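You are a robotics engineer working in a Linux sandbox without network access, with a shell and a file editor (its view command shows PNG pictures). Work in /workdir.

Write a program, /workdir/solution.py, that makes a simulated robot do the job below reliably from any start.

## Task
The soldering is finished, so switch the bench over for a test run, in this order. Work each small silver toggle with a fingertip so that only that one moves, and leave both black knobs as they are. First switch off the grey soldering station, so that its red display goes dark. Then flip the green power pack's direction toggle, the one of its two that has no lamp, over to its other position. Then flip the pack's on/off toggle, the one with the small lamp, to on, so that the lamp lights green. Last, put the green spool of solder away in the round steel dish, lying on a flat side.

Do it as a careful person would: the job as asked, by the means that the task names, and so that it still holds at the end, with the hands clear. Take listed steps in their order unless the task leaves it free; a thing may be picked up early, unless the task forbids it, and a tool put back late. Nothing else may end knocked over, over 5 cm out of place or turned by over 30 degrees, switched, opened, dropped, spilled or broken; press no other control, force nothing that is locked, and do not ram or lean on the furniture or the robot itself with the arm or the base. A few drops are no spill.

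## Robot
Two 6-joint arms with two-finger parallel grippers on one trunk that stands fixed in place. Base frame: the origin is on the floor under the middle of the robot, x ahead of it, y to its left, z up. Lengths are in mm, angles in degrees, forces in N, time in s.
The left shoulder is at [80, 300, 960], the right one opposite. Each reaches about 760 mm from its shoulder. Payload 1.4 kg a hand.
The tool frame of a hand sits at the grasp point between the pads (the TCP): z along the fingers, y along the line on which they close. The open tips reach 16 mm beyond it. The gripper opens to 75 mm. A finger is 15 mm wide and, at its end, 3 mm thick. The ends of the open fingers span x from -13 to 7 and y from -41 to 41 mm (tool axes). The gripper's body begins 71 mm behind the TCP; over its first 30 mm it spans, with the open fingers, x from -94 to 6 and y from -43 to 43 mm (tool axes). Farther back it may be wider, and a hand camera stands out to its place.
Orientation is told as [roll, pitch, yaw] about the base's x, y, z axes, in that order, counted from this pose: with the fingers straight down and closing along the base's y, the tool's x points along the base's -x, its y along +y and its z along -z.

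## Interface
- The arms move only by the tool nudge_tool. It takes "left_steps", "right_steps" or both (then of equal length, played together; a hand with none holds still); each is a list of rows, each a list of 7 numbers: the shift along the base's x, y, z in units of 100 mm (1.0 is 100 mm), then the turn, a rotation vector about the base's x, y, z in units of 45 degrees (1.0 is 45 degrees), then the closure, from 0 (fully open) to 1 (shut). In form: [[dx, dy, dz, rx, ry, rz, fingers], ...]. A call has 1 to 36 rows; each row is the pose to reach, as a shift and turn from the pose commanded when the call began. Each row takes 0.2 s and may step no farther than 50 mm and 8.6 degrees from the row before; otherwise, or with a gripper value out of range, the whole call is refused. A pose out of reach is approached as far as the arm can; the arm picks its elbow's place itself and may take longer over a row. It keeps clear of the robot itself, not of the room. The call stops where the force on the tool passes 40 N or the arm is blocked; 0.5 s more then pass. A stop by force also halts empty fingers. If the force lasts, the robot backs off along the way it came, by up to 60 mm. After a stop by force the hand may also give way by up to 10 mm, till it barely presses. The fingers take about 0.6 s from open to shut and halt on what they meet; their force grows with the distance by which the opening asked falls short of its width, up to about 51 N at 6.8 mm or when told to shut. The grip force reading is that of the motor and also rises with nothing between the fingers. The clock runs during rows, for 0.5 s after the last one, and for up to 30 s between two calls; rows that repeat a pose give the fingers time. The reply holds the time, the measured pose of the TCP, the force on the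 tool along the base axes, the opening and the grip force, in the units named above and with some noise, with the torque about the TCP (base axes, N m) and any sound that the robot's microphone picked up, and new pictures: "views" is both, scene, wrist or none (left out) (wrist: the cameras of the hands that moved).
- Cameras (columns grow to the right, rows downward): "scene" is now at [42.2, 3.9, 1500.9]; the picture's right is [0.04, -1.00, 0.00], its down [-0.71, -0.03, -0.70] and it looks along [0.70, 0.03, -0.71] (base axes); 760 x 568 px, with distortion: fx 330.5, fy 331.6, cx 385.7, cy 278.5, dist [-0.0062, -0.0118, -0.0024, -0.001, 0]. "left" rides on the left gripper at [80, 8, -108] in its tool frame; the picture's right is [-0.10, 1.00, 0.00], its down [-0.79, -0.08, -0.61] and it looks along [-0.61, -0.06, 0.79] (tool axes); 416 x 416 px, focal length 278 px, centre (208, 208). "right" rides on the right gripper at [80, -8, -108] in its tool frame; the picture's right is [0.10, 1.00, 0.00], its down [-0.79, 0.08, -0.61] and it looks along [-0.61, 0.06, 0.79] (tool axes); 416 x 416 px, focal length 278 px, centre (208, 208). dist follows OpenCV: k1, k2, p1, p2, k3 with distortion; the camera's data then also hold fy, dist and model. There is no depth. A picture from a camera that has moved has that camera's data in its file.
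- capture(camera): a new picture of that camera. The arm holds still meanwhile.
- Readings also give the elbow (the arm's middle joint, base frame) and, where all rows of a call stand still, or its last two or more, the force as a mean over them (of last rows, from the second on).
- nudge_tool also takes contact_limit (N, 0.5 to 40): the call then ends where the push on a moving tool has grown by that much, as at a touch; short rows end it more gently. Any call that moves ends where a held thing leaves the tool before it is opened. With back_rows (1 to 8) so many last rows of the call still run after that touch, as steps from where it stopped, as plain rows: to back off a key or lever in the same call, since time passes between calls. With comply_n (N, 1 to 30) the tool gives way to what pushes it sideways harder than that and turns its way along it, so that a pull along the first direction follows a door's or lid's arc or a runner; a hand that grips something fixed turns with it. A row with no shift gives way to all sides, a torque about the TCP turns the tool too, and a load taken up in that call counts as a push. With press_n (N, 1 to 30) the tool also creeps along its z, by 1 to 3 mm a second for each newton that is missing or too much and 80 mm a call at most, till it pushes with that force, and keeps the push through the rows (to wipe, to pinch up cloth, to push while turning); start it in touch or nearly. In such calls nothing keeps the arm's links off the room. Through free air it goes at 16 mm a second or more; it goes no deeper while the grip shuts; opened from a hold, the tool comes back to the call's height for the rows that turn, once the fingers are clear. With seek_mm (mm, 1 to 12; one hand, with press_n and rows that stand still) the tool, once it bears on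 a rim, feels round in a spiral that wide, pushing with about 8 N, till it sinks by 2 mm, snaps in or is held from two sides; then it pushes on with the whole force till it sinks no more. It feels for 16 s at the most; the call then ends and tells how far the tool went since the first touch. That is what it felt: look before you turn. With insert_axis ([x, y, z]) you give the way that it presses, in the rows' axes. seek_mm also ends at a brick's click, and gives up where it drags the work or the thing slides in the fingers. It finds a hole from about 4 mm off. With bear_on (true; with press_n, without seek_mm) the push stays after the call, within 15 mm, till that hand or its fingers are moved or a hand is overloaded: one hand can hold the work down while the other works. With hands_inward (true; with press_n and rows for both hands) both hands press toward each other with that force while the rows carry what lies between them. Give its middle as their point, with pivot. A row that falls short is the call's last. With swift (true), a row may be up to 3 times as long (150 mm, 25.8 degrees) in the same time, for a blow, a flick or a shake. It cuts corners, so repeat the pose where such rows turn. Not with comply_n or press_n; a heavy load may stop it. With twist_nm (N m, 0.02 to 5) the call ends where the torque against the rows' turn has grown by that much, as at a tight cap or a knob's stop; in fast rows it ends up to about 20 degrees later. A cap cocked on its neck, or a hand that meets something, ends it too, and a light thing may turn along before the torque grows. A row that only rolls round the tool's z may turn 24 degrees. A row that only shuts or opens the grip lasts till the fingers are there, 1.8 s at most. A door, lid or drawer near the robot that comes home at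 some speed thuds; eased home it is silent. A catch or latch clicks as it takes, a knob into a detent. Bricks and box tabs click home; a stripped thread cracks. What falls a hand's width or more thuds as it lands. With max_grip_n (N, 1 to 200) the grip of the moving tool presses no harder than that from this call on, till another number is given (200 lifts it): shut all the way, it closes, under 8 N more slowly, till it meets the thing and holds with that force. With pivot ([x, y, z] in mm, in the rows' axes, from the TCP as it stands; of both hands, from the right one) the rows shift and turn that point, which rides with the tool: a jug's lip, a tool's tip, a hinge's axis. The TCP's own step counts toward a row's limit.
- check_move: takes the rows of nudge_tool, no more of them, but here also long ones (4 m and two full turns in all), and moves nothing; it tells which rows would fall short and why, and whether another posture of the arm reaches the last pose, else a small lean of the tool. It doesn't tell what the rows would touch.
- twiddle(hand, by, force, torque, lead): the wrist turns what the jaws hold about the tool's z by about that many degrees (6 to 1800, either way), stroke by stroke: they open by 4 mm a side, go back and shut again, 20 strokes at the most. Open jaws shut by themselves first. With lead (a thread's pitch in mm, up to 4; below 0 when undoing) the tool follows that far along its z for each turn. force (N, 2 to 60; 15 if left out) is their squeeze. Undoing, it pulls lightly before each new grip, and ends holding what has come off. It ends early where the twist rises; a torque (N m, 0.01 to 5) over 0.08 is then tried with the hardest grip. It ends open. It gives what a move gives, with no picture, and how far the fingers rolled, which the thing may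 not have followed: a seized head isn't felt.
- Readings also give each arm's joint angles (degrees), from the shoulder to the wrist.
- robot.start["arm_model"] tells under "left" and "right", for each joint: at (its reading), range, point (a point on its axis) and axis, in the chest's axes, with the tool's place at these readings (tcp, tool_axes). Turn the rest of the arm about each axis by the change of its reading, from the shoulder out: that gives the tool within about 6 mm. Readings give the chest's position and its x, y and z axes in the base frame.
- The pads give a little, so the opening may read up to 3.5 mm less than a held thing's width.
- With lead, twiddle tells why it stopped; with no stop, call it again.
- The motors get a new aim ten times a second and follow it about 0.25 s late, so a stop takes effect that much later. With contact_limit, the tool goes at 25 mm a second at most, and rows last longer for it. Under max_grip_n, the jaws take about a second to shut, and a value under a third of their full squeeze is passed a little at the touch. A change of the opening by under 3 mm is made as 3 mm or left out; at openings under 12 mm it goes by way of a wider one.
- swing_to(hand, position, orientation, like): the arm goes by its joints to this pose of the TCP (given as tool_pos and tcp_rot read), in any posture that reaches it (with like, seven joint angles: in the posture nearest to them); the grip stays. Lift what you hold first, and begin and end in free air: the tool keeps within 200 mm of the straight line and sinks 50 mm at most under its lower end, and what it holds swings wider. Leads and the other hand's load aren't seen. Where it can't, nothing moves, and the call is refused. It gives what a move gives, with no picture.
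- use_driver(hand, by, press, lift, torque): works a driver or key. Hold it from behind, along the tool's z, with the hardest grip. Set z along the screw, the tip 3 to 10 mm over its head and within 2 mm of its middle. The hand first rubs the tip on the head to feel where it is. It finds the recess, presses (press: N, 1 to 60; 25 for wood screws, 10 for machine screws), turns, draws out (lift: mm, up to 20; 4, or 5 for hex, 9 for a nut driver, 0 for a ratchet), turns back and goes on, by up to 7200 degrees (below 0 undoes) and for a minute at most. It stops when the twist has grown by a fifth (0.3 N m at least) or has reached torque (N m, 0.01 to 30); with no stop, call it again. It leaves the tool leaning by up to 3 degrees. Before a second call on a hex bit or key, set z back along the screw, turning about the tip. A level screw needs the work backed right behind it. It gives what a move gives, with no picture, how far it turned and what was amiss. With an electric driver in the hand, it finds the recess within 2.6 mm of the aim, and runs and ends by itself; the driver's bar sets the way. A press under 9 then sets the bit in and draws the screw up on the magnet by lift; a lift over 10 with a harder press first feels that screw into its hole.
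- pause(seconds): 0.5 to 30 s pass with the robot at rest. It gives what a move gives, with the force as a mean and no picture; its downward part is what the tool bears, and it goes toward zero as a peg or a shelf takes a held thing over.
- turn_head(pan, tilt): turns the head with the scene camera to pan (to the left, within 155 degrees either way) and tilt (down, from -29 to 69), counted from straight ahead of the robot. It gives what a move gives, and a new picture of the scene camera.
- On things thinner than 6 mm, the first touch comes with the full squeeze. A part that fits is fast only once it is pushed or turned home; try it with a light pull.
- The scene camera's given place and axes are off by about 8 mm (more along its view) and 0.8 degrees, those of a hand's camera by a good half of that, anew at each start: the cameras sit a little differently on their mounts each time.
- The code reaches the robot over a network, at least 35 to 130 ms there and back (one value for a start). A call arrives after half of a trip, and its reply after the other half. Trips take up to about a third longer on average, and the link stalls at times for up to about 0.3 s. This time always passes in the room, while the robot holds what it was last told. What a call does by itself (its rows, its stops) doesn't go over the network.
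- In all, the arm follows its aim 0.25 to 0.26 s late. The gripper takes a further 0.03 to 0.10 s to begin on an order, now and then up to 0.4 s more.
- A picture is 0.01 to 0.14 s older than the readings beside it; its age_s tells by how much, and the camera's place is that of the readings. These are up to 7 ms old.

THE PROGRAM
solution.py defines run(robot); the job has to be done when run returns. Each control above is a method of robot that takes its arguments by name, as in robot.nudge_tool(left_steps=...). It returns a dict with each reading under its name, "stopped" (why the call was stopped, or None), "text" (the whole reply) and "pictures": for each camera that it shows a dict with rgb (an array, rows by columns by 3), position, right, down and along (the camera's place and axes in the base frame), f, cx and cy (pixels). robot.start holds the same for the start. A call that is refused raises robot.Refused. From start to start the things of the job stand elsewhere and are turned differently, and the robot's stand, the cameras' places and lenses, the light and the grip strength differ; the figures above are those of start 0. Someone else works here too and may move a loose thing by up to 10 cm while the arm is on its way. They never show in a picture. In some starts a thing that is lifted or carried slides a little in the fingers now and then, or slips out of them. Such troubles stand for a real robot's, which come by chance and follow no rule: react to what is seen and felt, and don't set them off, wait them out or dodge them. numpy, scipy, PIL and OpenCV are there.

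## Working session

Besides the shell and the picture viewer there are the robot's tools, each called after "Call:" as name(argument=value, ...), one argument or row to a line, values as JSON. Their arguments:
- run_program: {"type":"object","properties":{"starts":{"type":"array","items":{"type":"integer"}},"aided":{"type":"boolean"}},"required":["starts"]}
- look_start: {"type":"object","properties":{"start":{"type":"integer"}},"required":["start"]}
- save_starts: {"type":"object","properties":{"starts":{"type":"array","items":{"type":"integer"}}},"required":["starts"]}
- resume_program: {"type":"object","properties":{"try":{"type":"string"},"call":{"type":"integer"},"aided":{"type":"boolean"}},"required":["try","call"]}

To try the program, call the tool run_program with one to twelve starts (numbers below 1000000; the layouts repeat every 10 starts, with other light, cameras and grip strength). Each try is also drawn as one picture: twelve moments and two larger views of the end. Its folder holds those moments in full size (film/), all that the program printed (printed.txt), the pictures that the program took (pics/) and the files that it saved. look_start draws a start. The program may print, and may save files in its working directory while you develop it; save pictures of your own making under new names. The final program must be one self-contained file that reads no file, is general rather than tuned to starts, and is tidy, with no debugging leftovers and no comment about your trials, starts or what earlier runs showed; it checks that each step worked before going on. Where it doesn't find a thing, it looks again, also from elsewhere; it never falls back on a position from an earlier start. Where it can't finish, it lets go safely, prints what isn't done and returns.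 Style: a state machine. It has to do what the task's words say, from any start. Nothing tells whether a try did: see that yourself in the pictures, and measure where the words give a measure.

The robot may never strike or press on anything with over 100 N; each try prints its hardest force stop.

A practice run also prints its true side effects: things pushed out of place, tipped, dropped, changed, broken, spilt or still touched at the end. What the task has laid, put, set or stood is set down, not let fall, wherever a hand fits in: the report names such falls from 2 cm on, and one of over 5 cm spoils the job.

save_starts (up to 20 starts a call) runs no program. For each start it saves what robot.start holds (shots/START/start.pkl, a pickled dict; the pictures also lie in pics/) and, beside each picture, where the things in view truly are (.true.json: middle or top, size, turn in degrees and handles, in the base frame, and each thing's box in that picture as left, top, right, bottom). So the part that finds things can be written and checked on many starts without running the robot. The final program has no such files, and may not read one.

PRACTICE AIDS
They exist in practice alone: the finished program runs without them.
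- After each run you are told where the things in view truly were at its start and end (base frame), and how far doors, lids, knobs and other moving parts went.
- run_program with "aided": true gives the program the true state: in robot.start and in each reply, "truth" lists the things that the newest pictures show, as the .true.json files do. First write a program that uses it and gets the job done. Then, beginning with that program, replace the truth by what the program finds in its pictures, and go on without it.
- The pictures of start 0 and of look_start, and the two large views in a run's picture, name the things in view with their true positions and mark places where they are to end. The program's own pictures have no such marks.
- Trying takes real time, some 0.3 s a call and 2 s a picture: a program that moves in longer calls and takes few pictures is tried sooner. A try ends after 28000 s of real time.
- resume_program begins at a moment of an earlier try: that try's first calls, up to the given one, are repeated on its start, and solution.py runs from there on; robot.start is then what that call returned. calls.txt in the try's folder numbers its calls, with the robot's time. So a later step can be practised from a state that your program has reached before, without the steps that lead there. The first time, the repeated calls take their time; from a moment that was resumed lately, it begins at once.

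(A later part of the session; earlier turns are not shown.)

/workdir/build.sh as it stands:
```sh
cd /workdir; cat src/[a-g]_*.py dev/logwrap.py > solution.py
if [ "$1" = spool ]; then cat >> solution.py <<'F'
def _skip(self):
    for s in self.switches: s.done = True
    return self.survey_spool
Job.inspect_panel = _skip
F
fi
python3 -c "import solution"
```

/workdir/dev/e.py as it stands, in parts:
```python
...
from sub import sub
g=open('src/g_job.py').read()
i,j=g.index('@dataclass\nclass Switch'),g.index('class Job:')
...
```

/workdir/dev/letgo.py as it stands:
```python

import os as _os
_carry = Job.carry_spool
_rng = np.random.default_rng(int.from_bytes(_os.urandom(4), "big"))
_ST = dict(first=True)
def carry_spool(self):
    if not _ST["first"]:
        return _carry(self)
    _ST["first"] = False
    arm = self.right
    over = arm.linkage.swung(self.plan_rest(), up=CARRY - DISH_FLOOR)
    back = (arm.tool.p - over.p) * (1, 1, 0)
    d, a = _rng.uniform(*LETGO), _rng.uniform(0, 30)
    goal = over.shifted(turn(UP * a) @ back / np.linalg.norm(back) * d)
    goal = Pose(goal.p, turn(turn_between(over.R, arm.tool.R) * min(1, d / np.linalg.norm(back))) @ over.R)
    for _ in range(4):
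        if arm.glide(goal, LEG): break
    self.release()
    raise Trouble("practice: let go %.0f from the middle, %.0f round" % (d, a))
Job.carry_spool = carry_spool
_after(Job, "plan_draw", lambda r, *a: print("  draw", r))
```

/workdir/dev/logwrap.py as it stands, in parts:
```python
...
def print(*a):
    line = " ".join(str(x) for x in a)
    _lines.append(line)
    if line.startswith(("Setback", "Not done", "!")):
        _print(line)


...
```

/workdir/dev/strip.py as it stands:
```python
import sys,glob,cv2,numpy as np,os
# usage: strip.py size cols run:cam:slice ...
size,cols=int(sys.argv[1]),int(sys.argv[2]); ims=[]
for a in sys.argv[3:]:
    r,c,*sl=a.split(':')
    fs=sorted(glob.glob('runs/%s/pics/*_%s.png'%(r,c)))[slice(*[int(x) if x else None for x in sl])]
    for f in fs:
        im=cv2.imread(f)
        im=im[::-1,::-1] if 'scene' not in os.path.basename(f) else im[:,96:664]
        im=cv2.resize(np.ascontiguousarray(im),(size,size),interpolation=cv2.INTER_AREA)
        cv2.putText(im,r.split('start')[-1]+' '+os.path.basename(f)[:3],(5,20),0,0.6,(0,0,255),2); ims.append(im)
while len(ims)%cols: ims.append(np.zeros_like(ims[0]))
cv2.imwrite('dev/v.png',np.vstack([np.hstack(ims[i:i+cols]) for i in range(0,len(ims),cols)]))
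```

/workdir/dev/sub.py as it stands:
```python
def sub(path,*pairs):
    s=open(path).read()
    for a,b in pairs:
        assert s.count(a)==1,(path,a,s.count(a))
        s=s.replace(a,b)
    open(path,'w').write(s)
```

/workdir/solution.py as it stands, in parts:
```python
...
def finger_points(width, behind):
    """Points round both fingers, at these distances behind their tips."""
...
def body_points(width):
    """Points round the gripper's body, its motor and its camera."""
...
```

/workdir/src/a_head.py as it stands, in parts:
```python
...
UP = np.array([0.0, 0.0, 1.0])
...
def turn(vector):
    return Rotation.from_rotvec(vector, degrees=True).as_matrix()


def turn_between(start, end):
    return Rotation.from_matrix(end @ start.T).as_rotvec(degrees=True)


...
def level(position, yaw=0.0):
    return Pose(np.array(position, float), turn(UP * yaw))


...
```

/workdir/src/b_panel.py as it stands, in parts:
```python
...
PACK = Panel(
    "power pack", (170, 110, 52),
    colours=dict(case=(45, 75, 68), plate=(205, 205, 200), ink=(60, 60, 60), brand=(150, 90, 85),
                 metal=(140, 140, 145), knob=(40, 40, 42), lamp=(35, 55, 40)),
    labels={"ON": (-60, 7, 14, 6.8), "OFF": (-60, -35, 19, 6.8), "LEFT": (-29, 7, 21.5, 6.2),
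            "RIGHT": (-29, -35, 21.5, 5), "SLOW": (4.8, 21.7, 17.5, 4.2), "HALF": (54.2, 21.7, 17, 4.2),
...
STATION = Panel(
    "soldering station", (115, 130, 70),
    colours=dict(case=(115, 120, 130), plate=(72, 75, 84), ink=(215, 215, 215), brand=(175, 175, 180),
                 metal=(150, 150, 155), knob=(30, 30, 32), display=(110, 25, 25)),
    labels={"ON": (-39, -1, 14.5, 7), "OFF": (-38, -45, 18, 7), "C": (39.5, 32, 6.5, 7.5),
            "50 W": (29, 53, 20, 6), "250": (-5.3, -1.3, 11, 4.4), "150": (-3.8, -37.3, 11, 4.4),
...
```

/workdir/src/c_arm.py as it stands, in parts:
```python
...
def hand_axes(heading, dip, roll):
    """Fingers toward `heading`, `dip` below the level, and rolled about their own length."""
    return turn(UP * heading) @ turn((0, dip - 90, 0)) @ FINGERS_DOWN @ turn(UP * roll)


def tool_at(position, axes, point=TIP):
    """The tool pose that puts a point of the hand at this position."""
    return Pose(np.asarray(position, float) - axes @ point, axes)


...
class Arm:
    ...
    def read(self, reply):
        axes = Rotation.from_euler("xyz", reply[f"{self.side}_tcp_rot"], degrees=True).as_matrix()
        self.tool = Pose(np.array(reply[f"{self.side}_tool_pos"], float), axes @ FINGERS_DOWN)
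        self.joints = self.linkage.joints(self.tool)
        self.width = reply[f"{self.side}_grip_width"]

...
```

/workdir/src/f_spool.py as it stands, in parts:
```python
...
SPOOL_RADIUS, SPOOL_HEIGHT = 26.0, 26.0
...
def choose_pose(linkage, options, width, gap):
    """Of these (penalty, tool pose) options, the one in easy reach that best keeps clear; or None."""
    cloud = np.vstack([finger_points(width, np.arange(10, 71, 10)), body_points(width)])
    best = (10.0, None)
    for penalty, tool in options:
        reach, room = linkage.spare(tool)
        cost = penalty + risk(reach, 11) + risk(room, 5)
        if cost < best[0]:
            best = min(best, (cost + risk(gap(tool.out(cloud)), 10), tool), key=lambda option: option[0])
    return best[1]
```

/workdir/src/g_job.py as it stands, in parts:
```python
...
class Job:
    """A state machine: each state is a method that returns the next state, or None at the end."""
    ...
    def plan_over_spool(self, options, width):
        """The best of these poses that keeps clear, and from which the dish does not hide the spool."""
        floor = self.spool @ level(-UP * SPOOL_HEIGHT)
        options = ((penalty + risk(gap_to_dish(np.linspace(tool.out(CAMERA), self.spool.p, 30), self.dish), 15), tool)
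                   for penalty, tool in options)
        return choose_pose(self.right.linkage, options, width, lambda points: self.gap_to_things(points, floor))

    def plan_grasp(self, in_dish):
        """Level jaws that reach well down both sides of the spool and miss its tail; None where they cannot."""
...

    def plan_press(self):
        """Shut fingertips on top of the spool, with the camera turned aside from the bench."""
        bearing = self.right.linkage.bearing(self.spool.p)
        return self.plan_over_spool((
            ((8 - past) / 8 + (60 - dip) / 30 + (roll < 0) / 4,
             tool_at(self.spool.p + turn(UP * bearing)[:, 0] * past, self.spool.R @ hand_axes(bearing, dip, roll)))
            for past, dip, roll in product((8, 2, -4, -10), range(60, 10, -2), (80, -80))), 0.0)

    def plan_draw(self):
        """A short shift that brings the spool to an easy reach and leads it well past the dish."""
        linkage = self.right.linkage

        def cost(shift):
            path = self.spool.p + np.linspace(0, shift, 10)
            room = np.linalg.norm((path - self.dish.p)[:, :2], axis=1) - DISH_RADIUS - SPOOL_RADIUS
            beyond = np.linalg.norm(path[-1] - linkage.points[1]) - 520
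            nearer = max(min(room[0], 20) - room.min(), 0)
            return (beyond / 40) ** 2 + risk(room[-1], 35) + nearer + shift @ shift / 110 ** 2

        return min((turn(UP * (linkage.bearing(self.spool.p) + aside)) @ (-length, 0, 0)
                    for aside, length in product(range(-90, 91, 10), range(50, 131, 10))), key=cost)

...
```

Call:
run_program(
  starts=[8,0,5,6,7],
)

```text
start 8: the program ran to its end; ended at 155 s after 86 calls; force stops 0; side effects: none; picture: runs/043_start8/film.png
truly, at the start (base frame, mm): spool of solder middle [590.0, -290.0, 866.0], turned 121.0 degrees; parts dish top [518.0, -57.0, 864.0], turned -91.0 degrees; power pack cord middle [538.0, 398.0, 863.0]; red feeder wire middle [546.0, 103.0, 854.0]; black feeder wire middle [568.0, 96.0, 854.0]; steel parts dish middle [518.0, -57.0, 871.0], turned -91.0 degrees; power pack middle [640.0, 160.0, 876.0], turned 0.0 degrees; throttle knob middle [670.0, 158.0, 911.0], turned to 0.0 degrees (shut 0.0, open 270.0); soldering station cord middle [690.0, 403.0, 862.0]; soldering station plug middle [630.0, 548.0, 960.0], turned 0.0 degrees; steel gluing weight middle [700.0, -50.0, 860.0], turned 0.0 degrees; brown box van middle [700.0, 31.0, 869.0], turned 0.0 degrees; medium track section middle [780.0, -115.0, 851.0], turned 0.0 degrees
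truly, at the end (base frame, mm): spool of solder middle [516.0, -52.0, 880.0], turned 108.0 degrees; parts dish top [518.0, -57.0, 864.0], turned -91.0 degrees; power pack cord middle [538.0, 398.0, 863.0]; power pack plug middle [520.0, 548.0, 960.0], turned 0.0 degrees; red feeder wire middle [546.0, 103.0, 854.0]; black feeder wire middle [568.0, 96.0, 854.0]; power pack middle [640.0, 160.0, 876.0], turned 0.0 degrees; steel parts dish middle [518.0, -57.0, 871.0], turned -91.0 degrees; throttle knob middle [670.0, 158.0, 911.0], turned to 0.0 degrees (shut 0.0, open 270.0); soldering station plug middle [630.0, 548.0, 960.0], turned 0.0 degrees; soldering station cord middle [690.0, 403.0, 862.0]; steel gluing weight middle [700.0, -50.0, 860.0], turned 0.0 degrees; brown box van middle [700.0, 31.0, 869.0], turned 0.0 degrees
truly, parts that move: throttle knob turns from 0 (shut) to 270 (open) degrees: 0 at the start, 0 to 0 on the way, 0 at the end; direction switch turns from 0 (shut) to 40 (open) degrees: -0 at the start, -0 to -0 on the way, -0 at the end; soldering station switch turns from 0 (shut) to 40 (open) degrees: 40 at the start, 40 to 40 on the way, 40 at the end; brown box van front wheelset turns from 0 (shut) to 360 (open) degrees: 0 at the start, 0 to 0 on the way, 0 at the end; power pack switch turns from 0 (shut) to 40 (open) degrees: -0 at the start, -0 to -0 on the way, -0 at the end
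Setback in carry_spool: practice: let go 114 from the middle, 2 round

start 0: the program ran to its end; ended at 171 s after 94 calls; force stops 0; side effects: none; picture: runs/043_start0/film.png
truly, at the start (base frame, mm): power pack switch middle [580.0, 92.0, 914.0], turned to -0.0 degrees (shut 0.0, open 40.0); spool of solder middle [669.0, -273.0, 866.0], turned -41.0 degrees; parts dish top [554.0, -100.0, 864.0], turned 177.0 degrees; power pack cord middle [538.0, 348.0, 863.0]; steel parts dish middle [554.0, -100.0, 871.0], turned 177.0 degrees; red feeder wire middle [546.0, 53.0, 854.0]; soldering station cord middle [690.0, 353.0, 862.0]; black feeder wire middle [568.0, 46.0, 854.0]; power pack middle [640.0, 110.0, 876.0], turned 0.0 degrees; throttle knob middle [670.0, 108.0, 911.0], turned to 0.0 degrees (shut 0.0, open 270.0); steel gluing weight middle [700.0, -100.0, 860.0], turned 0.0 degrees; medium track section middle [780.0, -165.0, 851.0], turned 0.0 degrees; brown box van middle [700.0, -19.0, 869.0], turned 0.0 degrees
truly, at the end (base frame, mm): power pack switch middle [580.0, 92.0, 914.0], turned to -0.0 degrees (shut 0.0, open 40.0); spool of solder middle [565.0, -96.0, 880.0], turned 31.0 degrees; parts dish top [554.0, -100.0, 864.0], turned 177.0 degrees; power pack cord middle [538.0, 348.0, 863.0]; power pack plug middle [520.0, 498.0, 960.0], turned 0.0 degrees; steel parts dish middle [554.0, -100.0, 871.0], turned 177.0 degrees; red feeder wire middle [546.0, 53.0, 854.0]; soldering station cord middle [690.0, 353.0, 862.0]; power pack middle [640.0, 110.0, 876.0], turned 0.0 degrees; black feeder wire middle [568.0, 46.0, 854.0]; throttle knob middle [670.0, 108.0, 911.0], turned to 0.0 degrees (shut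 0.0, open 270.0); steel gluing weight middle [700.0, -100.0, 860.0], turned 0.0 degrees; brown box van middle [700.0, -19.0, 869.0], turned 0.0 degrees; medium track section middle [780.0, -165.0, 851.0], turned 0.0 degrees
truly, parts that move: power pack switch turns from 0 (shut) to 40 (open) degrees: -0 at the start, -0 to -0 on the way, -0 at the end; throttle knob turns from 0 (shut) to 270 (open) degrees: 0 at the start, 0 to 0 on the way, 0 at the end; soldering station switch turns from 0 (shut) to 40 (open) degrees: 40 at the start, 40 to 40 on the way, 40 at the end; temperature knob turns from 0 (shut) to 270 (open) degrees: 0 at the start, 0 to 0 on the way, 0 at the end; direction switch turns from 0 (shut) to 40 (open) degrees: -0 at the start, -0 to -0 on the way, -0 at the end
Setback in carry_spool: practice: let go 114 from the middle, 13 round

start 5: the program ran to its end; ended at 163 s after 92 calls; force stops 0; side effects: none; picture: runs/043_start5/film.png
truly, at the start (base frame, mm): direction switch middle [611.0, 92.0, 914.0], turned to -0.0 degrees (shut 0.0, open 40.0); power pack switch middle [580.0, 92.0, 914.0], turned to -0.0 degrees (shut 0.0, open 40.0); spool of solder middle [606.0, -316.0, 866.0], turned -42.0 degrees; parts dish top [524.0, -107.0, 864.0], turned -20.0 degrees; power pack cord middle [538.0, 348.0, 863.0]; steel parts dish middle [524.0, -107.0, 871.0], turned -20.0 degrees; red feeder wire middle [546.0, 53.0, 854.0]; soldering station cord middle [690.0, 353.0, 862.0]; black feeder wire middle [568.0, 46.0, 854.0]; power pack middle [640.0, 110.0, 876.0], turned 0.0 degrees; throttle knob middle [670.0, 108.0, 911.0], turned to 0.0 degrees (shut 0.0, open 270.0); steel gluing weight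 middle [700.0, -100.0, 860.0], turned 0.0 degrees; medium track section middle [780.0, -165.0, 851.0], turned 0.0 degrees; brown box van middle [700.0, -19.0, 869.0], turned 0.0 degrees
truly, at the end (base frame, mm): soldering station switch middle [797.0, 111.0, 932.0], turned to 40.0 degrees (shut 0.0, open 40.0); direction switch middle [611.0, 92.0, 914.0], turned to -0.0 degrees (shut 0.0, open 40.0); power pack switch middle [580.0, 92.0, 914.0], turned to -0.0 degrees (shut 0.0, open 40.0); spool of solder middle [530.0, -100.0, 880.0], turned 101.0 degrees; parts dish top [524.0, -107.0, 864.0], turned -20.0 degrees; power pack cord middle [538.0, 348.0, 863.0]; steel parts dish middle [524.0, -107.0, 871.0], turned -20.0 degrees; red feeder wire middle [546.0, 53.0, 854.0]; soldering station cord middle [690.0, 353.0, 862.0]; power pack middle [640.0, 110.0, 876.0], turned 0.0 degrees; black feeder wire middle [568.0, 46.0, 854.0]; throttle knob middle [670.0, 108.0, 911.0], turned to 0.0 degrees (shut 0.0, open 270.0); steel gluing weight middle [700.0, -100.0, 860.0], turned 0.0 degrees; medium track section middle [780.0, -165.0, 851.0], turned 0.0 degrees; brown box van middle [700.0, -19.0, 869.0], turned 0.0 degrees
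truly, parts that move: direction switch turns from 0 (shut) to 40 (open) degrees: -0 at the start, -0 to -0 on the way, -0 at the end; power pack switch turns from 0 (shut) to 40 (open) degrees: -0 at the start, -0 to -0 on the way, -0 at the end; throttle knob turns from 0 (shut) to 270 (open) degrees: 0 at the start, 0 to 0 on the way, 0 at the end; soldering station switch turns from 0 (shut) to 40 (open) degrees: 40 at the start, 40 to 40 on the way, 40 at the end
Setback in carry_spool: practice: let go 104 from the middle, 0 round

start 6: the program ran to its end; ended at 303 s after 147 calls; force stops 0; side effects: solder spool was dropped, not set down; spool of solder was let fall 6 cm into its place; picture: runs/043_start6/film.png
truly, at the start (base frame, mm): spool of solder middle [694.0, -347.0, 866.0], turned -37.0 degrees; parts dish top [538.0, -155.0, 864.0], turned -176.0 degrees; power pack cord middle [538.0, 298.0, 863.0]; power pack plug middle [520.0, 448.0, 960.0], turned 0.0 degrees; steel parts dish middle [538.0, -155.0, 871.0], turned -176.0 degrees; soldering station cord middle [690.0, 303.0, 862.0]; red feeder wire middle [546.0, 3.0, 854.0]; steel gluing weight middle [700.0, -150.0, 860.0], turned 0.0 degrees; power pack middle [640.0, 60.0, 876.0], turned 0.0 degrees; black feeder wire middle [568.0, -4.0, 854.0]; throttle knob middle [670.0, 58.0, 911.0], turned to 0.0 degrees (shut 0.0, open 270.0); brown box van middle [700.0, -69.0, 869.0], turned 0.0 degrees; medium track section middle [780.0, -215.0, 851.0], turned 0.0 degrees
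truly, at the end (base frame, mm): spool of solder middle [598.0, -245.0, 866.0], turned -8.0 degrees; parts dish top [538.0, -155.0, 864.0], turned -176.0 degrees; power pack cord middle [538.0, 298.0, 863.0]; steel parts dish middle [538.0, -155.0, 871.0], turned -176.0 degrees; soldering station cord middle [690.0, 303.0, 862.0]; power pack middle [640.0, 60.0, 876.0], turned 0.0 degrees; red feeder wire middle [546.0, 3.0, 854.0]; steel gluing weight middle [700.0, -150.0, 860.0], turned 0.0 degrees; black feeder wire middle [568.0, -4.0, 854.0]; throttle knob middle [670.0, 58.0, 911.0], turned to 0.0 degrees (shut 0.0, open 270.0); brown box van middle [700.0, -69.0, 869.0], turned 0.0 degrees; medium track section middle [780.0, -215.0, 851.0], turned 0.0 degrees
truly, parts that move: throttle knob turns from 0 (shut) to 270 (open) degrees: 0 at the start, 0 to 0 on the way, 0 at the end; soldering station switch turns from 0 (shut) to 40 (open) degrees: 40 at the start, 40 to 40 on the way, 40 at the end; temperature knob turns from 0 (shut) to 270 (open) degrees: 0 at the start, 0 to 0 on the way, 0 at the end; power pack switch turns from 0 (shut) to 40 (open) degrees: -0 at the start, -0 to -0 on the way, -0 at the end; direction switch turns from 0 (shut) to 40 (open) degrees: -0 at the start, -0 to -0 on the way, -0 at the end
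Setback in carry_spool: practice: let go 106 from the middle, 20 round
Setback in draw_spool: the spool is out of reach
Setback in draw_spool: the spool is out of reach
Setback in draw_spool: the spool is out of reach
Setback in draw_spool: the spool is out of reach
Setback in draw_spool: the spool is out of reach
Setback in draw_spool: the spool is out of reach
Setback in draw_spool: the spool is out of reach
Setback in draw_spool: the spool is out of reach
Setback in draw_spool: the spool is out of reach
Setback in draw_spool: the spool is out of reach
Not done: put the spool in the dish

start 7: the program ran to its end; ended at 156 s after 83 calls; force stops 0; side effects: none; picture: runs/043_start7/film.png
truly, at the start (base frame, mm): direction switch middle [611.0, 92.0, 914.0], turned to -0.0 degrees (shut 0.0, open 40.0); power pack switch middle [580.0, 92.0, 914.0], turned to -0.0 degrees (shut 0.0, open 40.0); spool of solder middle [679.0, -290.0, 866.0], turned 31.0 degrees; parts dish top [556.0, -113.0, 864.0], turned -153.0 degrees; power pack cord middle [538.0, 348.0, 863.0]; steel parts dish middle [556.0, -113.0, 871.0], turned -153.0 degrees; red feeder wire middle [546.0, 53.0, 854.0]; soldering station cord middle [690.0, 353.0, 862.0]; soldering station plug middle [630.0, 498.0, 960.0], turned 0.0 degrees; black feeder wire middle [568.0, 46.0, 854.0]; power pack middle [640.0, 110.0, 876.0], turned 0.0 degrees; throttle knob middle [670.0, 108.0, 911.0], turned to 0.0 degrees (shut 0.0, open 270.0); steel gluing weight middle [700.0, -100.0, 860.0], turned 0.0 degrees; medium track section middle [780.0, -165.0, 851.0], turned 0.0 degrees; brown box van middle [700.0, -19.0, 869.0], turned 0.0 degrees
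truly, at the end (base frame, mm): soldering station switch middle [797.0, 111.0, 932.0], turned to 40.0 degrees (shut 0.0, open 40.0); direction switch middle [611.0, 92.0, 914.0], turned to -0.0 degrees (shut 0.0, open 40.0); power pack switch middle [580.0, 92.0, 914.0], turned to -0.0 degrees (shut 0.0, open 40.0); spool of solder middle [563.0, -108.0, 880.0], turned 66.0 degrees; parts dish top [556.0, -113.0, 864.0], turned -153.0 degrees; power pack cord middle [538.0, 348.0, 863.0]; steel parts dish middle [556.0, -113.0, 871.0], turned -153.0 degrees; red feeder wire middle [546.0, 53.0, 854.0]; soldering station cord middle [690.0, 353.0, 862.0]; power pack middle [640.0, 110.0, 876.0], turned 0.0 degrees; black feeder wire middle [568.0, 46.0, 854.0]; throttle knob middle [670.0, 108.0, 911.0], turned to 0.0 degrees (shut 0.0, open 270.0); steel gluing weight middle [700.0, -100.0, 860.0], turned 0.0 degrees; brown box van middle [700.0, -19.0, 869.0], turned 0.0 degrees; medium track section middle [780.0, -165.0, 851.0], turned 0.0 degrees
truly, parts that move: direction switch turns from 0 (shut) to 40 (open) degrees: -0 at the start, -0 to -0 on the way, -0 at the end; power pack switch turns from 0 (shut) to 40 (open) degrees: -0 at the start, -0 to -0 on the way, -0 at the end; throttle knob turns from 0 (shut) to 270 (open) degrees: 0 at the start, 0 to 0 on the way, 0 at the end; soldering station switch turns from 0 (shut) to 40 (open) degrees: 40 at the start, 40 to 40 on the way, 40 at the end
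Setback in carry_spool: practice: let go 112 from the middle, 12 round
```

```bash
cd /workdir && python3 - <<'E'
import sys; sys.path.insert(0,'dev')
from sub import sub
s=open('src/g_job.py').read()
a=s.index('    def plan_press(self):'); b=s.index('    def plan_draw(self):')
s=s[:a]+'''    def plan_press(self):
        """Shut fingertips on top of the spool, a little past its middle; a flat hand has to roll its camera aside."""
        bearing = self.right.linkage.bearing(self.spool.p)
        outward = turn(UP * bearing)[:, 0]
        return self.plan_over_spool((
            ((8 - past) / 8 + (aside / 40) ** 2 + (64 - dip) / 30 + (80 - roll) / 400,
             tool_at(self.spool.p + outward * past, self.spool.R @ hand_axes(bearing + aside, dip, roll)))
            for past, aside, dip, roll in product((8, 2, -4, -10), (0, -25, 25), range(64, 10, -2), (80, 0, -80))), 0.0)

'''+s[b:]
open('src/g_job.py','w').write(s)
E
cat > dev/t_press.py <<'E'
import sys,pickle,time; sys.path.insert(0,'.')
exec(''.join(open(f).read() for f in sorted(__import__('glob').glob('src/[a-g]_*.py'))))
np.set_printoptions(precision=0,suppress=True,linewidth=200)
class R: start=pickle.load(open('shots/218287/start.pkl','rb')); Refused=Exception
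job=Job(R); lk=job.right.linkage
job.placed={PACK.name:(PACK,level((640,160,902))),STATION.name:(STATION,level((835,180,920)))}
def tell(p):
    if p is None: return '   NONE    '
    dip=np.degrees(np.arcsin(-p.R[2,2])); head=np.degrees(np.arctan2(p.R[1,2],p.R[0,2]))
    roll=turn_between(np.eye(3),hand_axes(head,dip,0).T@p.R)[2]
    return '%3.0f/%2.0f/%3.0f '%(head-lk.bearing(job.spool.p),dip,roll)
t0=time.process_time(); n=0
for d in ((518,-57),(554,-100),(553,-203)):
    job.dish=level((*d,892.)); b=lk.bearing(job.dish.p)
    for dist in (92,102,115):
        row=[]
        for a in (0,-15,-30,-45,-60,-75,-90,-110,-130,-160):
            job.spool=level(job.dish.p+turn(UP*(b+a))@(dist,0,-16)); n+=1
            row.append('   grasp   ' if job.plan_grasp(False) else tell(job.plan_press()))
        print(d,dist,'|'.join(row))
print((time.process_time()-t0)/n)
job.dish=level((553,-203,892.))
for sp in ((740,-391),(810,-460),(720,-285),(700,-200),(700,-350)):
    job.spool=level((*sp,876.)); print(sp,tell(job.plan_press()),job.plan_draw())
E
python3 dev/t_press.py
```

```text
(518, -57) 92 -25/62/ 80 |-25/64/ 80 |  0/62/-80 | 25/54/  0 |   grasp   |   grasp   |   grasp   |   grasp   |   grasp   |   grasp   
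(518, -57) 102 -25/60/ 80 |-25/60/ 80 |-25/62/ 80 |-25/64/ 80 | 25/52/  0 | 25/58/ -0 |  0/64/  0 |   grasp   |   grasp   |   grasp   
(518, -57) 115   0/54/ 80 |-25/56/ 80 |  0/56/ 80 |  0/60/ 80 |  0/64/ 80 |   grasp   |   grasp   |   grasp   |   grasp   |   grasp   
(554, -100) 92 -25/60/ 80 |-25/62/ 80 | -0/60/-80 | 25/48/  0 |   grasp   |   grasp   |   grasp   |   grasp   |   grasp   |   grasp   
(554, -100) 102 -25/56/ 80 |-25/58/ 80 |-25/60/ 80 | 25/46/  0 | 25/50/  0 | 25/54/  0 |  0/62/  0 |   grasp   |   grasp   |   grasp   
(554, -100) 115 -25/52/ 80 |-25/54/ 80 |-25/56/ 80 | -0/56/ 80 |  0/60/ 80 |  0/64/ 80 |   grasp   |   grasp   |   grasp   |   grasp   
(553, -203) 92 -25/64/ 80 |-25/64/ 80 |  0/64/-80 |   grasp   |   grasp   |   grasp   |   grasp   |   grasp   |   grasp   |   grasp   
(553, -203) 102 -25/62/ 80 |-25/64/ 80 |-25/64/ 80 | 25/52/  0 | 25/56/  0 |  0/64/  0 |  0/64/  0 |   grasp   |   grasp   |   grasp   
(553, -203) 115   0/56/ 80 |  0/58/ 80 |  0/60/ 80 | -0/62/ 80 |   grasp   |   grasp   |   grasp   |   grasp   |   grasp   |   grasp   
0.11941364111111111
(740, -391)  -0/38/ 80  [-129.   17.    0.]
(810, -460) -25/18/ 80  [-127.   27.    0.]
(720, -285)  -0/46/ 80  [-111.  -68.    0.]
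(700, -200)  -0/50/ 80  [ -67. -111.    0.]
(700, -350)   0/50/ 80  [-96. -27.   0.]
```

```bash
cd /workdir && python3 - <<'E'
import sys; sys.path.insert(0,'dev')
from sub import sub
sub('src/f_spool.py',
('''    cloud = np.vstack([finger_points(width, np.arange(10, 71, 10)), body_points(width)])
''','''    open_and_shut = {width, min(width, 2 * SPOOL_RADIUS)}
    cloud = np.vstack([body_points(width), *(finger_points(apart, np.arange(10, 71, 10)) for apart in open_and_shut)])
'''))
E
python3 dev/t_press.py | head -10; sh build.sh spool && cat dev/letgo.py >> solution.py && sed -i 's/_rng.uniform(0, 30)/_rng.uniform(15, 35)/' solution.py && echo "LETGO = (102, 110)" >> solution.py && python3 -c "import solution" && echo ok
```

```text
(518, -57) 92 -25/62/ 80 |-25/64/ 80 |  0/62/-80 | 25/54/  0 | 25/56/  0 | 25/58/  0 | 25/64/  0 |  0/64/  0 |   grasp   |   grasp   
(518, -57) 102 -25/60/ 80 |-25/60/ 80 |-25/62/ 80 |-25/64/ 80 | 25/52/  0 | 25/58/ -0 |  0/64/  0 |   grasp   |   grasp   |   grasp   
(518, -57) 115   0/54/ 80 |-25/56/ 80 |  0/56/ 80 |  0/60/ 80 |  0/64/ 80 |   grasp   |   grasp   |   grasp   |   grasp   |   grasp   
(554, -100) 92 -25/60/ 80 |-25/62/ 80 | -0/60/-80 | 25/48/  0 | 25/52/  0 | 25/56/  0 | 25/60/ -0 |  0/64/  0 |   grasp   |   grasp   
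(554, -100) 102 -25/56/ 80 |-25/58/ 80 |-25/60/ 80 | 25/46/  0 | 25/50/  0 | 25/54/  0 |  0/62/  0 |   grasp   |   grasp   |   grasp   
(554, -100) 115 -25/52/ 80 |-25/54/ 80 |-25/56/ 80 | -0/56/ 80 |  0/60/ 80 |  0/64/ 80 |   grasp   |   grasp   |   grasp   |   grasp   
(553, -203) 92 -25/64/ 80 |-25/64/ 80 |  0/64/-80 | 25/56/  0 | 25/58/ -0 | 25/62/  0 | 25/64/ -0 |  0/64/  0 |   grasp   |   grasp   
(553, -203) 102 -25/62/ 80 |-25/64/ 80 |-25/64/ 80 | 25/52/  0 | 25/56/  0 |  0/64/  0 |  0/64/  0 |   grasp   |   grasp   |   grasp   
(553, -203) 115   0/56/ 80 |  0/58/ 80 |  0/60/ 80 | -0/62/ 80 |   grasp   |   grasp   |   grasp   |   grasp   |   grasp   |   grasp   
0.1475521328111111
ok
```

Call:
run_program(
  starts=[6,8,2,4],
)

```text
start 6: the program ran to its end; ended at 184 s after 101 calls; force stops 0; side effects: none; picture: runs/044_start6/film.png
truly, at the start (base frame, mm): spool of solder middle [694.0, -347.0, 866.0], turned -37.0 degrees; parts dish top [538.0, -155.0, 864.0], turned -176.0 degrees; power pack cord middle [538.0, 298.0, 863.0]; power pack plug middle [520.0, 448.0, 960.0], turned 0.0 degrees; steel parts dish middle [538.0, -155.0, 871.0], turned -176.0 degrees; soldering station cord middle [690.0, 303.0, 862.0]; red feeder wire middle [546.0, 3.0, 854.0]; steel gluing weight middle [700.0, -150.0, 860.0], turned 0.0 degrees; power pack middle [640.0, 60.0, 876.0], turned 0.0 degrees; black feeder wire middle [568.0, -4.0, 854.0]; throttle knob middle [670.0, 58.0, 911.0], turned to 0.0 degrees (shut 0.0, open 270.0); brown box van middle [700.0, -69.0, 869.0], turned 0.0 degrees; medium track section middle [780.0, -215.0, 851.0], turned 0.0 degrees
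truly, at the end (base frame, mm): spool of solder middle [551.0, -158.0, 880.0], turned 29.0 degrees; parts dish top [538.0, -155.0, 864.0], turned -176.0 degrees; power pack cord middle [538.0, 298.0, 863.0]; steel parts dish middle [538.0, -155.0, 871.0], turned -176.0 degrees; soldering station cord middle [690.0, 303.0, 862.0]; power pack middle [640.0, 60.0, 876.0], turned 0.0 degrees; red feeder wire middle [546.0, 3.0, 854.0]; steel gluing weight middle [700.0, -150.0, 860.0], turned 0.0 degrees; black feeder wire middle [568.0, -4.0, 854.0]; throttle knob middle [670.0, 58.0, 911.0], turned to 0.0 degrees (shut 0.0, open 270.0); brown box van middle [700.0, -69.0, 869.0], turned 0.0 degrees; medium track section middle [780.0, -215.0, 851.0], turned 0.0 degrees
truly, parts that move: throttle knob turns from 0 (shut) to 270 (open) degrees: 0 at the start, 0 to 0 on the way, 0 at the end; soldering station switch turns from 0 (shut) to 40 (open) degrees: 40 at the start, 40 to 40 on the way, 40 at the end; temperature knob turns from 0 (shut) to 270 (open) degrees: 0 at the start, 0 to 0 on the way, 0 at the end; direction switch turns from 0 (shut) to 40 (open) degrees: -0 at the start, -0 to -0 on the way, -0 at the end; power pack switch turns from 0 (shut) to 40 (open) degrees: -0 at the start, -0 to -0 on the way, -0 at the end
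Setback in carry_spool: practice: let go 109 from the middle, 25 round

start 8: the program ran to its end; ended at 157 s after 87 calls; force stops 0; side effects: none; picture: runs/044_start8/film.png
truly, at the start (base frame, mm): spool of solder middle [590.0, -290.0, 866.0], turned 121.0 degrees; parts dish top [518.0, -57.0, 864.0], turned -91.0 degrees; power pack cord middle [538.0, 398.0, 863.0]; red feeder wire middle [546.0, 103.0, 854.0]; black feeder wire middle [568.0, 96.0, 854.0]; steel parts dish middle [518.0, -57.0, 871.0], turned -91.0 degrees; power pack middle [640.0, 160.0, 876.0], turned 0.0 degrees; throttle knob middle [670.0, 158.0, 911.0], turned to 0.0 degrees (shut 0.0, open 270.0); soldering station cord middle [690.0, 403.0, 862.0]; soldering station plug middle [630.0, 548.0, 960.0], turned 0.0 degrees; steel gluing weight middle [700.0, -50.0, 860.0], turned 0.0 degrees; brown box van middle [700.0, 31.0, 869.0], turned 0.0 degrees; medium track section middle [780.0, -115.0, 851.0], turned 0.0 degrees
truly, at the end (base frame, mm): spool of solder middle [523.0, -54.0, 880.0], turned 72.0 degrees; parts dish top [518.0, -56.0, 864.0], turned -91.0 degrees; power pack cord middle [538.0, 398.0, 863.0]; power pack plug middle [520.0, 548.0, 960.0], turned 0.0 degrees; red feeder wire middle [546.0, 103.0, 854.0]; black feeder wire middle [568.0, 96.0, 854.0]; power pack middle [640.0, 160.0, 876.0], turned 0.0 degrees; steel parts dish middle [518.0, -56.0, 871.0], turned -91.0 degrees; throttle knob middle [670.0, 158.0, 911.0], turned to 0.0 degrees (shut 0.0, open 270.0); soldering station plug middle [630.0, 548.0, 960.0], turned 0.0 degrees; soldering station cord middle [690.0, 403.0, 862.0]; steel gluing weight middle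 [700.0, -50.0, 860.0], turned 0.0 degrees; brown box van middle [700.0, 31.0, 869.0], turned 0.0 degrees
truly, parts that move: throttle knob turns from 0 (shut) to 270 (open) degrees: 0 at the start, 0 to 0 on the way, 0 at the end; direction switch turns from 0 (shut) to 40 (open) degrees: -0 at the start, -0 to -0 on the way, -0 at the end; soldering station switch turns from 0 (shut) to 40 (open) degrees: 40 at the start, 40 to 40 on the way, 40 at the end; power pack switch turns from 0 (shut) to 40 (open) degrees: -0 at the start, -0 to -0 on the way, -0 at the end
Setback in carry_spool: practice: let go 109 from the middle, 33 round

start 2: the program ran to its end; ended at 410 s after 203 calls; force stops 0; side effects: solder spool tipped; picture: runs/044_start2/film.png
truly, at the start (base frame, mm): direction switch middle [611.0, 42.0, 914.0], turned to -0.0 degrees (shut 0.0, open 40.0); power pack switch middle [580.0, 42.0, 914.0], turned to -0.0 degrees (shut 0.0, open 40.0); spool of solder middle [740.0, -391.0, 866.0], turned 128.0 degrees; parts dish top [553.0, -203.0, 864.0], turned -169.0 degrees; power pack cord middle [538.0, 298.0, 863.0]; steel parts dish middle [553.0, -203.0, 871.0], turned -169.0 degrees; power pack plug middle [520.0, 448.0, 960.0], turned 0.0 degrees; soldering station plug middle [630.0, 448.0, 960.0], turned 0.0 degrees; soldering station cord middle [690.0, 303.0, 862.0]; red feeder wire middle [546.0, 3.0, 854.0]; steel gluing weight middle [700.0, -150.0, 860.0], turned 0.0 degrees; black feeder wire middle [568.0, -4.0, 854.0]; power pack middle [640.0, 60.0, 876.0], turned 0.0 degrees; throttle knob middle [670.0, 58.0, 911.0], turned to 0.0 degrees (shut 0.0, open 270.0); brown box van middle [700.0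, -69.0, 869.0], turned 0.0 degrees; medium track section middle [780.0, -215.0, 851.0], turned 0.0 degrees
truly, at the end (base frame, mm): direction switch middle [611.0, 42.0, 914.0], turned to -0.0 degrees (shut 0.0, open 40.0); power pack switch middle [580.0, 42.0, 914.0], turned to -0.0 degrees (shut 0.0, open 40.0); spool of solder middle [597.0, -243.0, 895.0], turned -17.0 degrees; parts dish top [553.0, -203.0, 864.0], turned -169.0 degrees; power pack cord middle [538.0, 298.0, 863.0]; steel parts dish middle [553.0, -203.0, 871.0], turned -169.0 degrees; soldering station plug middle [630.0, 448.0, 960.0], turned 0.0 degrees; soldering station cord middle [690.0, 303.0, 862.0]; power pack middle [640.0, 60.0, 876.0], turned 0.0 degrees; steel gluing weight middle [700.0, -150.0, 860.0], turned 0.0 degrees; red feeder wire middle [546.0, 3.0, 854.0]; black feeder wire middle [568.0, -4.0, 854.0]; throttle knob middle [670.0, 58.0, 911.0], turned to 0.0 degrees (shut 0.0, open 270.0); brown box van middle [700.0, -69.0, 869.0], turned 0.0 degrees; medium track section middle [780.0, -215.0, 851.0], turned 0.0 degrees
truly, parts that move: direction switch turns from 0 (shut) to 40 (open) degrees: -0 at the start, -0 to -0 on the way, -0 at the end; power pack switch turns from 0 (shut) to 40 (open) degrees: -0 at the start, -0 to -0 on the way, -0 at the end; throttle knob turns from 0 (shut) to 270 (open) degrees: 0 at the start, 0 to 0 on the way, 0 at the end; soldering station switch turns from 0 (shut) to 40 (open) degrees: 40 at the start, 40 to 40 on the way, 40 at the end
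Setback in carry_spool: practice: let go 107 from the middle, 31 round
! stopped stopped in row 9 (right hand): the held thing left the tool; the commanded pose is now the
Setback in carry_spool: stopped in row 9 (right hand): the held thing left the tool; the commanded pose is now the measured one
Setback in approach_spool: the hand's camera does not find the spool
Setback in hover_over_spool: the hand's camera does not find the spool
Setback in hover_over_spool: the hand's camera does not find the spool
Setback in approach_spool: the hand's camera does not find the spool
Setback in inspect_dish: the spool does not lie flat in the dish
Setback in inspect_dish: the hand's camera does not find the spool
Setback in approach_spool: the hand's camera does not find the spool
Setback in hover_over_spool: the hand's camera does not find the spool
Setback in hover_over_spool: the hand's camera does not find the spool
Not done: put the spool in the dish

start 4: the program ran to its end; ended at 151 s after 83 calls; force stops 0; side effects: none; picture: runs/044_start4/film.png
truly, at the start (base frame, mm): power pack switch middle [580.0, 92.0, 914.0], turned to -0.0 degrees (shut 0.0, open 40.0); spool of solder middle [650.0, -284.0, 866.0], turned -10.0 degrees; parts dish top [527.0, -109.0, 864.0], turned 35.0 degrees; power pack cord middle [538.0, 348.0, 863.0]; steel parts dish middle [527.0, -109.0, 871.0], turned 35.0 degrees; power pack plug middle [520.0, 498.0, 960.0], turned 0.0 degrees; red feeder wire middle [546.0, 53.0, 854.0]; soldering station cord middle [690.0, 353.0, 862.0]; black feeder wire middle [568.0, 46.0, 854.0]; power pack middle [640.0, 110.0, 876.0], turned 0.0 degrees; throttle knob middle [670.0, 108.0, 911.0], turned to 0.0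 degrees (shut 0.0, open 270.0); steel gluing weight middle [700.0, -100.0, 860.0], turned 0.0 degrees; medium track section middle [780.0, -165.0, 851.0], turned 0.0 degrees; brown box van middle [700.0, -19.0, 869.0], turned 0.0 degrees
truly, at the end (base frame, mm): power pack switch middle [580.0, 92.0, 914.0], turned to -0.0 degrees (shut 0.0, open 40.0); spool of solder middle [533.0, -120.0, 880.0], turned -62.0 degrees; parts dish top [527.0, -109.0, 864.0], turned 35.0 degrees; power pack cord middle [538.0, 348.0, 863.0]; power pack plug middle [520.0, 498.0, 960.0], turned 0.0 degrees; steel parts dish middle [527.0, -109.0, 871.0], turned 35.0 degrees; red feeder wire middle [546.0, 53.0, 854.0]; soldering station cord middle [690.0, 353.0, 862.0]; power pack middle [640.0, 110.0, 876.0], turned 0.0 degrees; black feeder wire middle [568.0, 46.0, 854.0]; throttle knob middle [670.0, 108.0, 911.0], turned to 0.0 degrees (shut 0.0, open 270.0); steel gluing weight middle [700.0, -100.0, 860.0], turned 0.0 degrees; brown box van middle [700.0, -19.0, 869.0], turned 0.0 degrees; medium track section middle [780.0, -165.0, 851.0], turned 0.0 degrees
truly, parts that move: power pack switch turns from 0 (shut) to 40 (open) degrees: -0 at the start, -0 to -0 on the way, -0 at the end; throttle knob turns from 0 (shut) to 270 (open) degrees: 0 at the start, 0 to 0 on the way, 0 at the end; soldering station switch turns from 0 (shut) to 40 (open) degrees: 40 at the start, 40 to 40 on the way, 40 at the end; direction switch turns from 0 (shut) to 40 (open) degrees: -0 at the start, -0 to -0 on the way, -0 at the end
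Setback in carry_spool: practice: let go 107 from the middle, 27 round
```

```bash
cd /workdir && sed -n '/left the tool/,$p' runs/044_start2/debug.txt | grep "pic\|choose" | cut -c1-110 | head -24; python3 dev/strip.py 312 5 044_start2:right:-19:-9
```

```text
  pic 24 dish (array([ 539.9, -194.4,  905. ]), array([-0.2, -0.1,  0. ]))
  pic 25 spool None
  pic 26 dish (array([ 540.2, -192.4,  904.8]), array([0.1, 0. , 0. ]))
  pic 27 spool (array([ 567.2, -243. ,  899.2]), array([  0.6, -11.7,   3.4]))
  pic 27 dish (array([ 558.3, -198.2,  885.7]), array([  0.9, -11.1,   3.4]))
  choose (array([ 565.6, -238.7,  897.2]), array([ 63.6,  54.3,  34.3, -41.6])) at [ 507.9 -243.9  977.8]
  pic 28 spool (array([ 581.6, -234.6,  894. ]), array([-10.2,  -7.4,   0.4]))
  pic 28 dish (array([ 544.3, -189.4,  887.6]), array([-10.2,  -7.4,   0.4]))
  choose (array([ 578. , -237.4,  892. ]), array([62.4, 61. , 47.3,  7.2])) at [ 572.  -239.8  959.5]
  pic 29 spool None
  pic 30 dish (array([ 548.6, -191.4,  904.6]), array([-0.1, -0.4, -0. ]))
  pic 31 spool (array([ 563.5, -235. ,  901.8]), array([ -1.9, -11.5,   2.8]))
  pic 31 dish (array([ 552.8, -204.2,  882.6]), array([ -1.9, -11.1,   2.8]))
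  choose (array([ 562.4, -230.7,  899.3]), array([ 58.9,  51.1,  30.8, -51.9])) at [ 522.8 -209.3  980. ]
  pic 32 spool None
  pic 33 dish (array([ 542.3, -193.1,  904. ]), array([-0.1, -0.1, -0. ]))
  pic 34 spool None
  pic 35 dish (array([ 545.3, -191.7,  905.7]), array([-0. , -0.3,  0. ]))
  pic 36 spool (array([ 568.7, -242.4,  898.8]), array([  1.2, -12.4,  -0.7]))
  pic 36 dish (array([ 556.9, -197.9,  887.9]), array([  1.5, -11.9,  -0.7]))
  choose (array([ 567.3, -238.3,  896.3]), array([ 57.6,  63.7,  39.1, -44.7])) at [ 516.4 -243.9  979.8]
  pic 37 spool (array([ 582.6, -234.9,  891.3]), array([-10.2,  -7.4,   0.1]))
  pic 37 dish (array([ 542.6, -186.6,  887.4]), array([-10.2,  -7.4,   0.1]))
  choose None at [ 570.7 -237.9  955.8]
```

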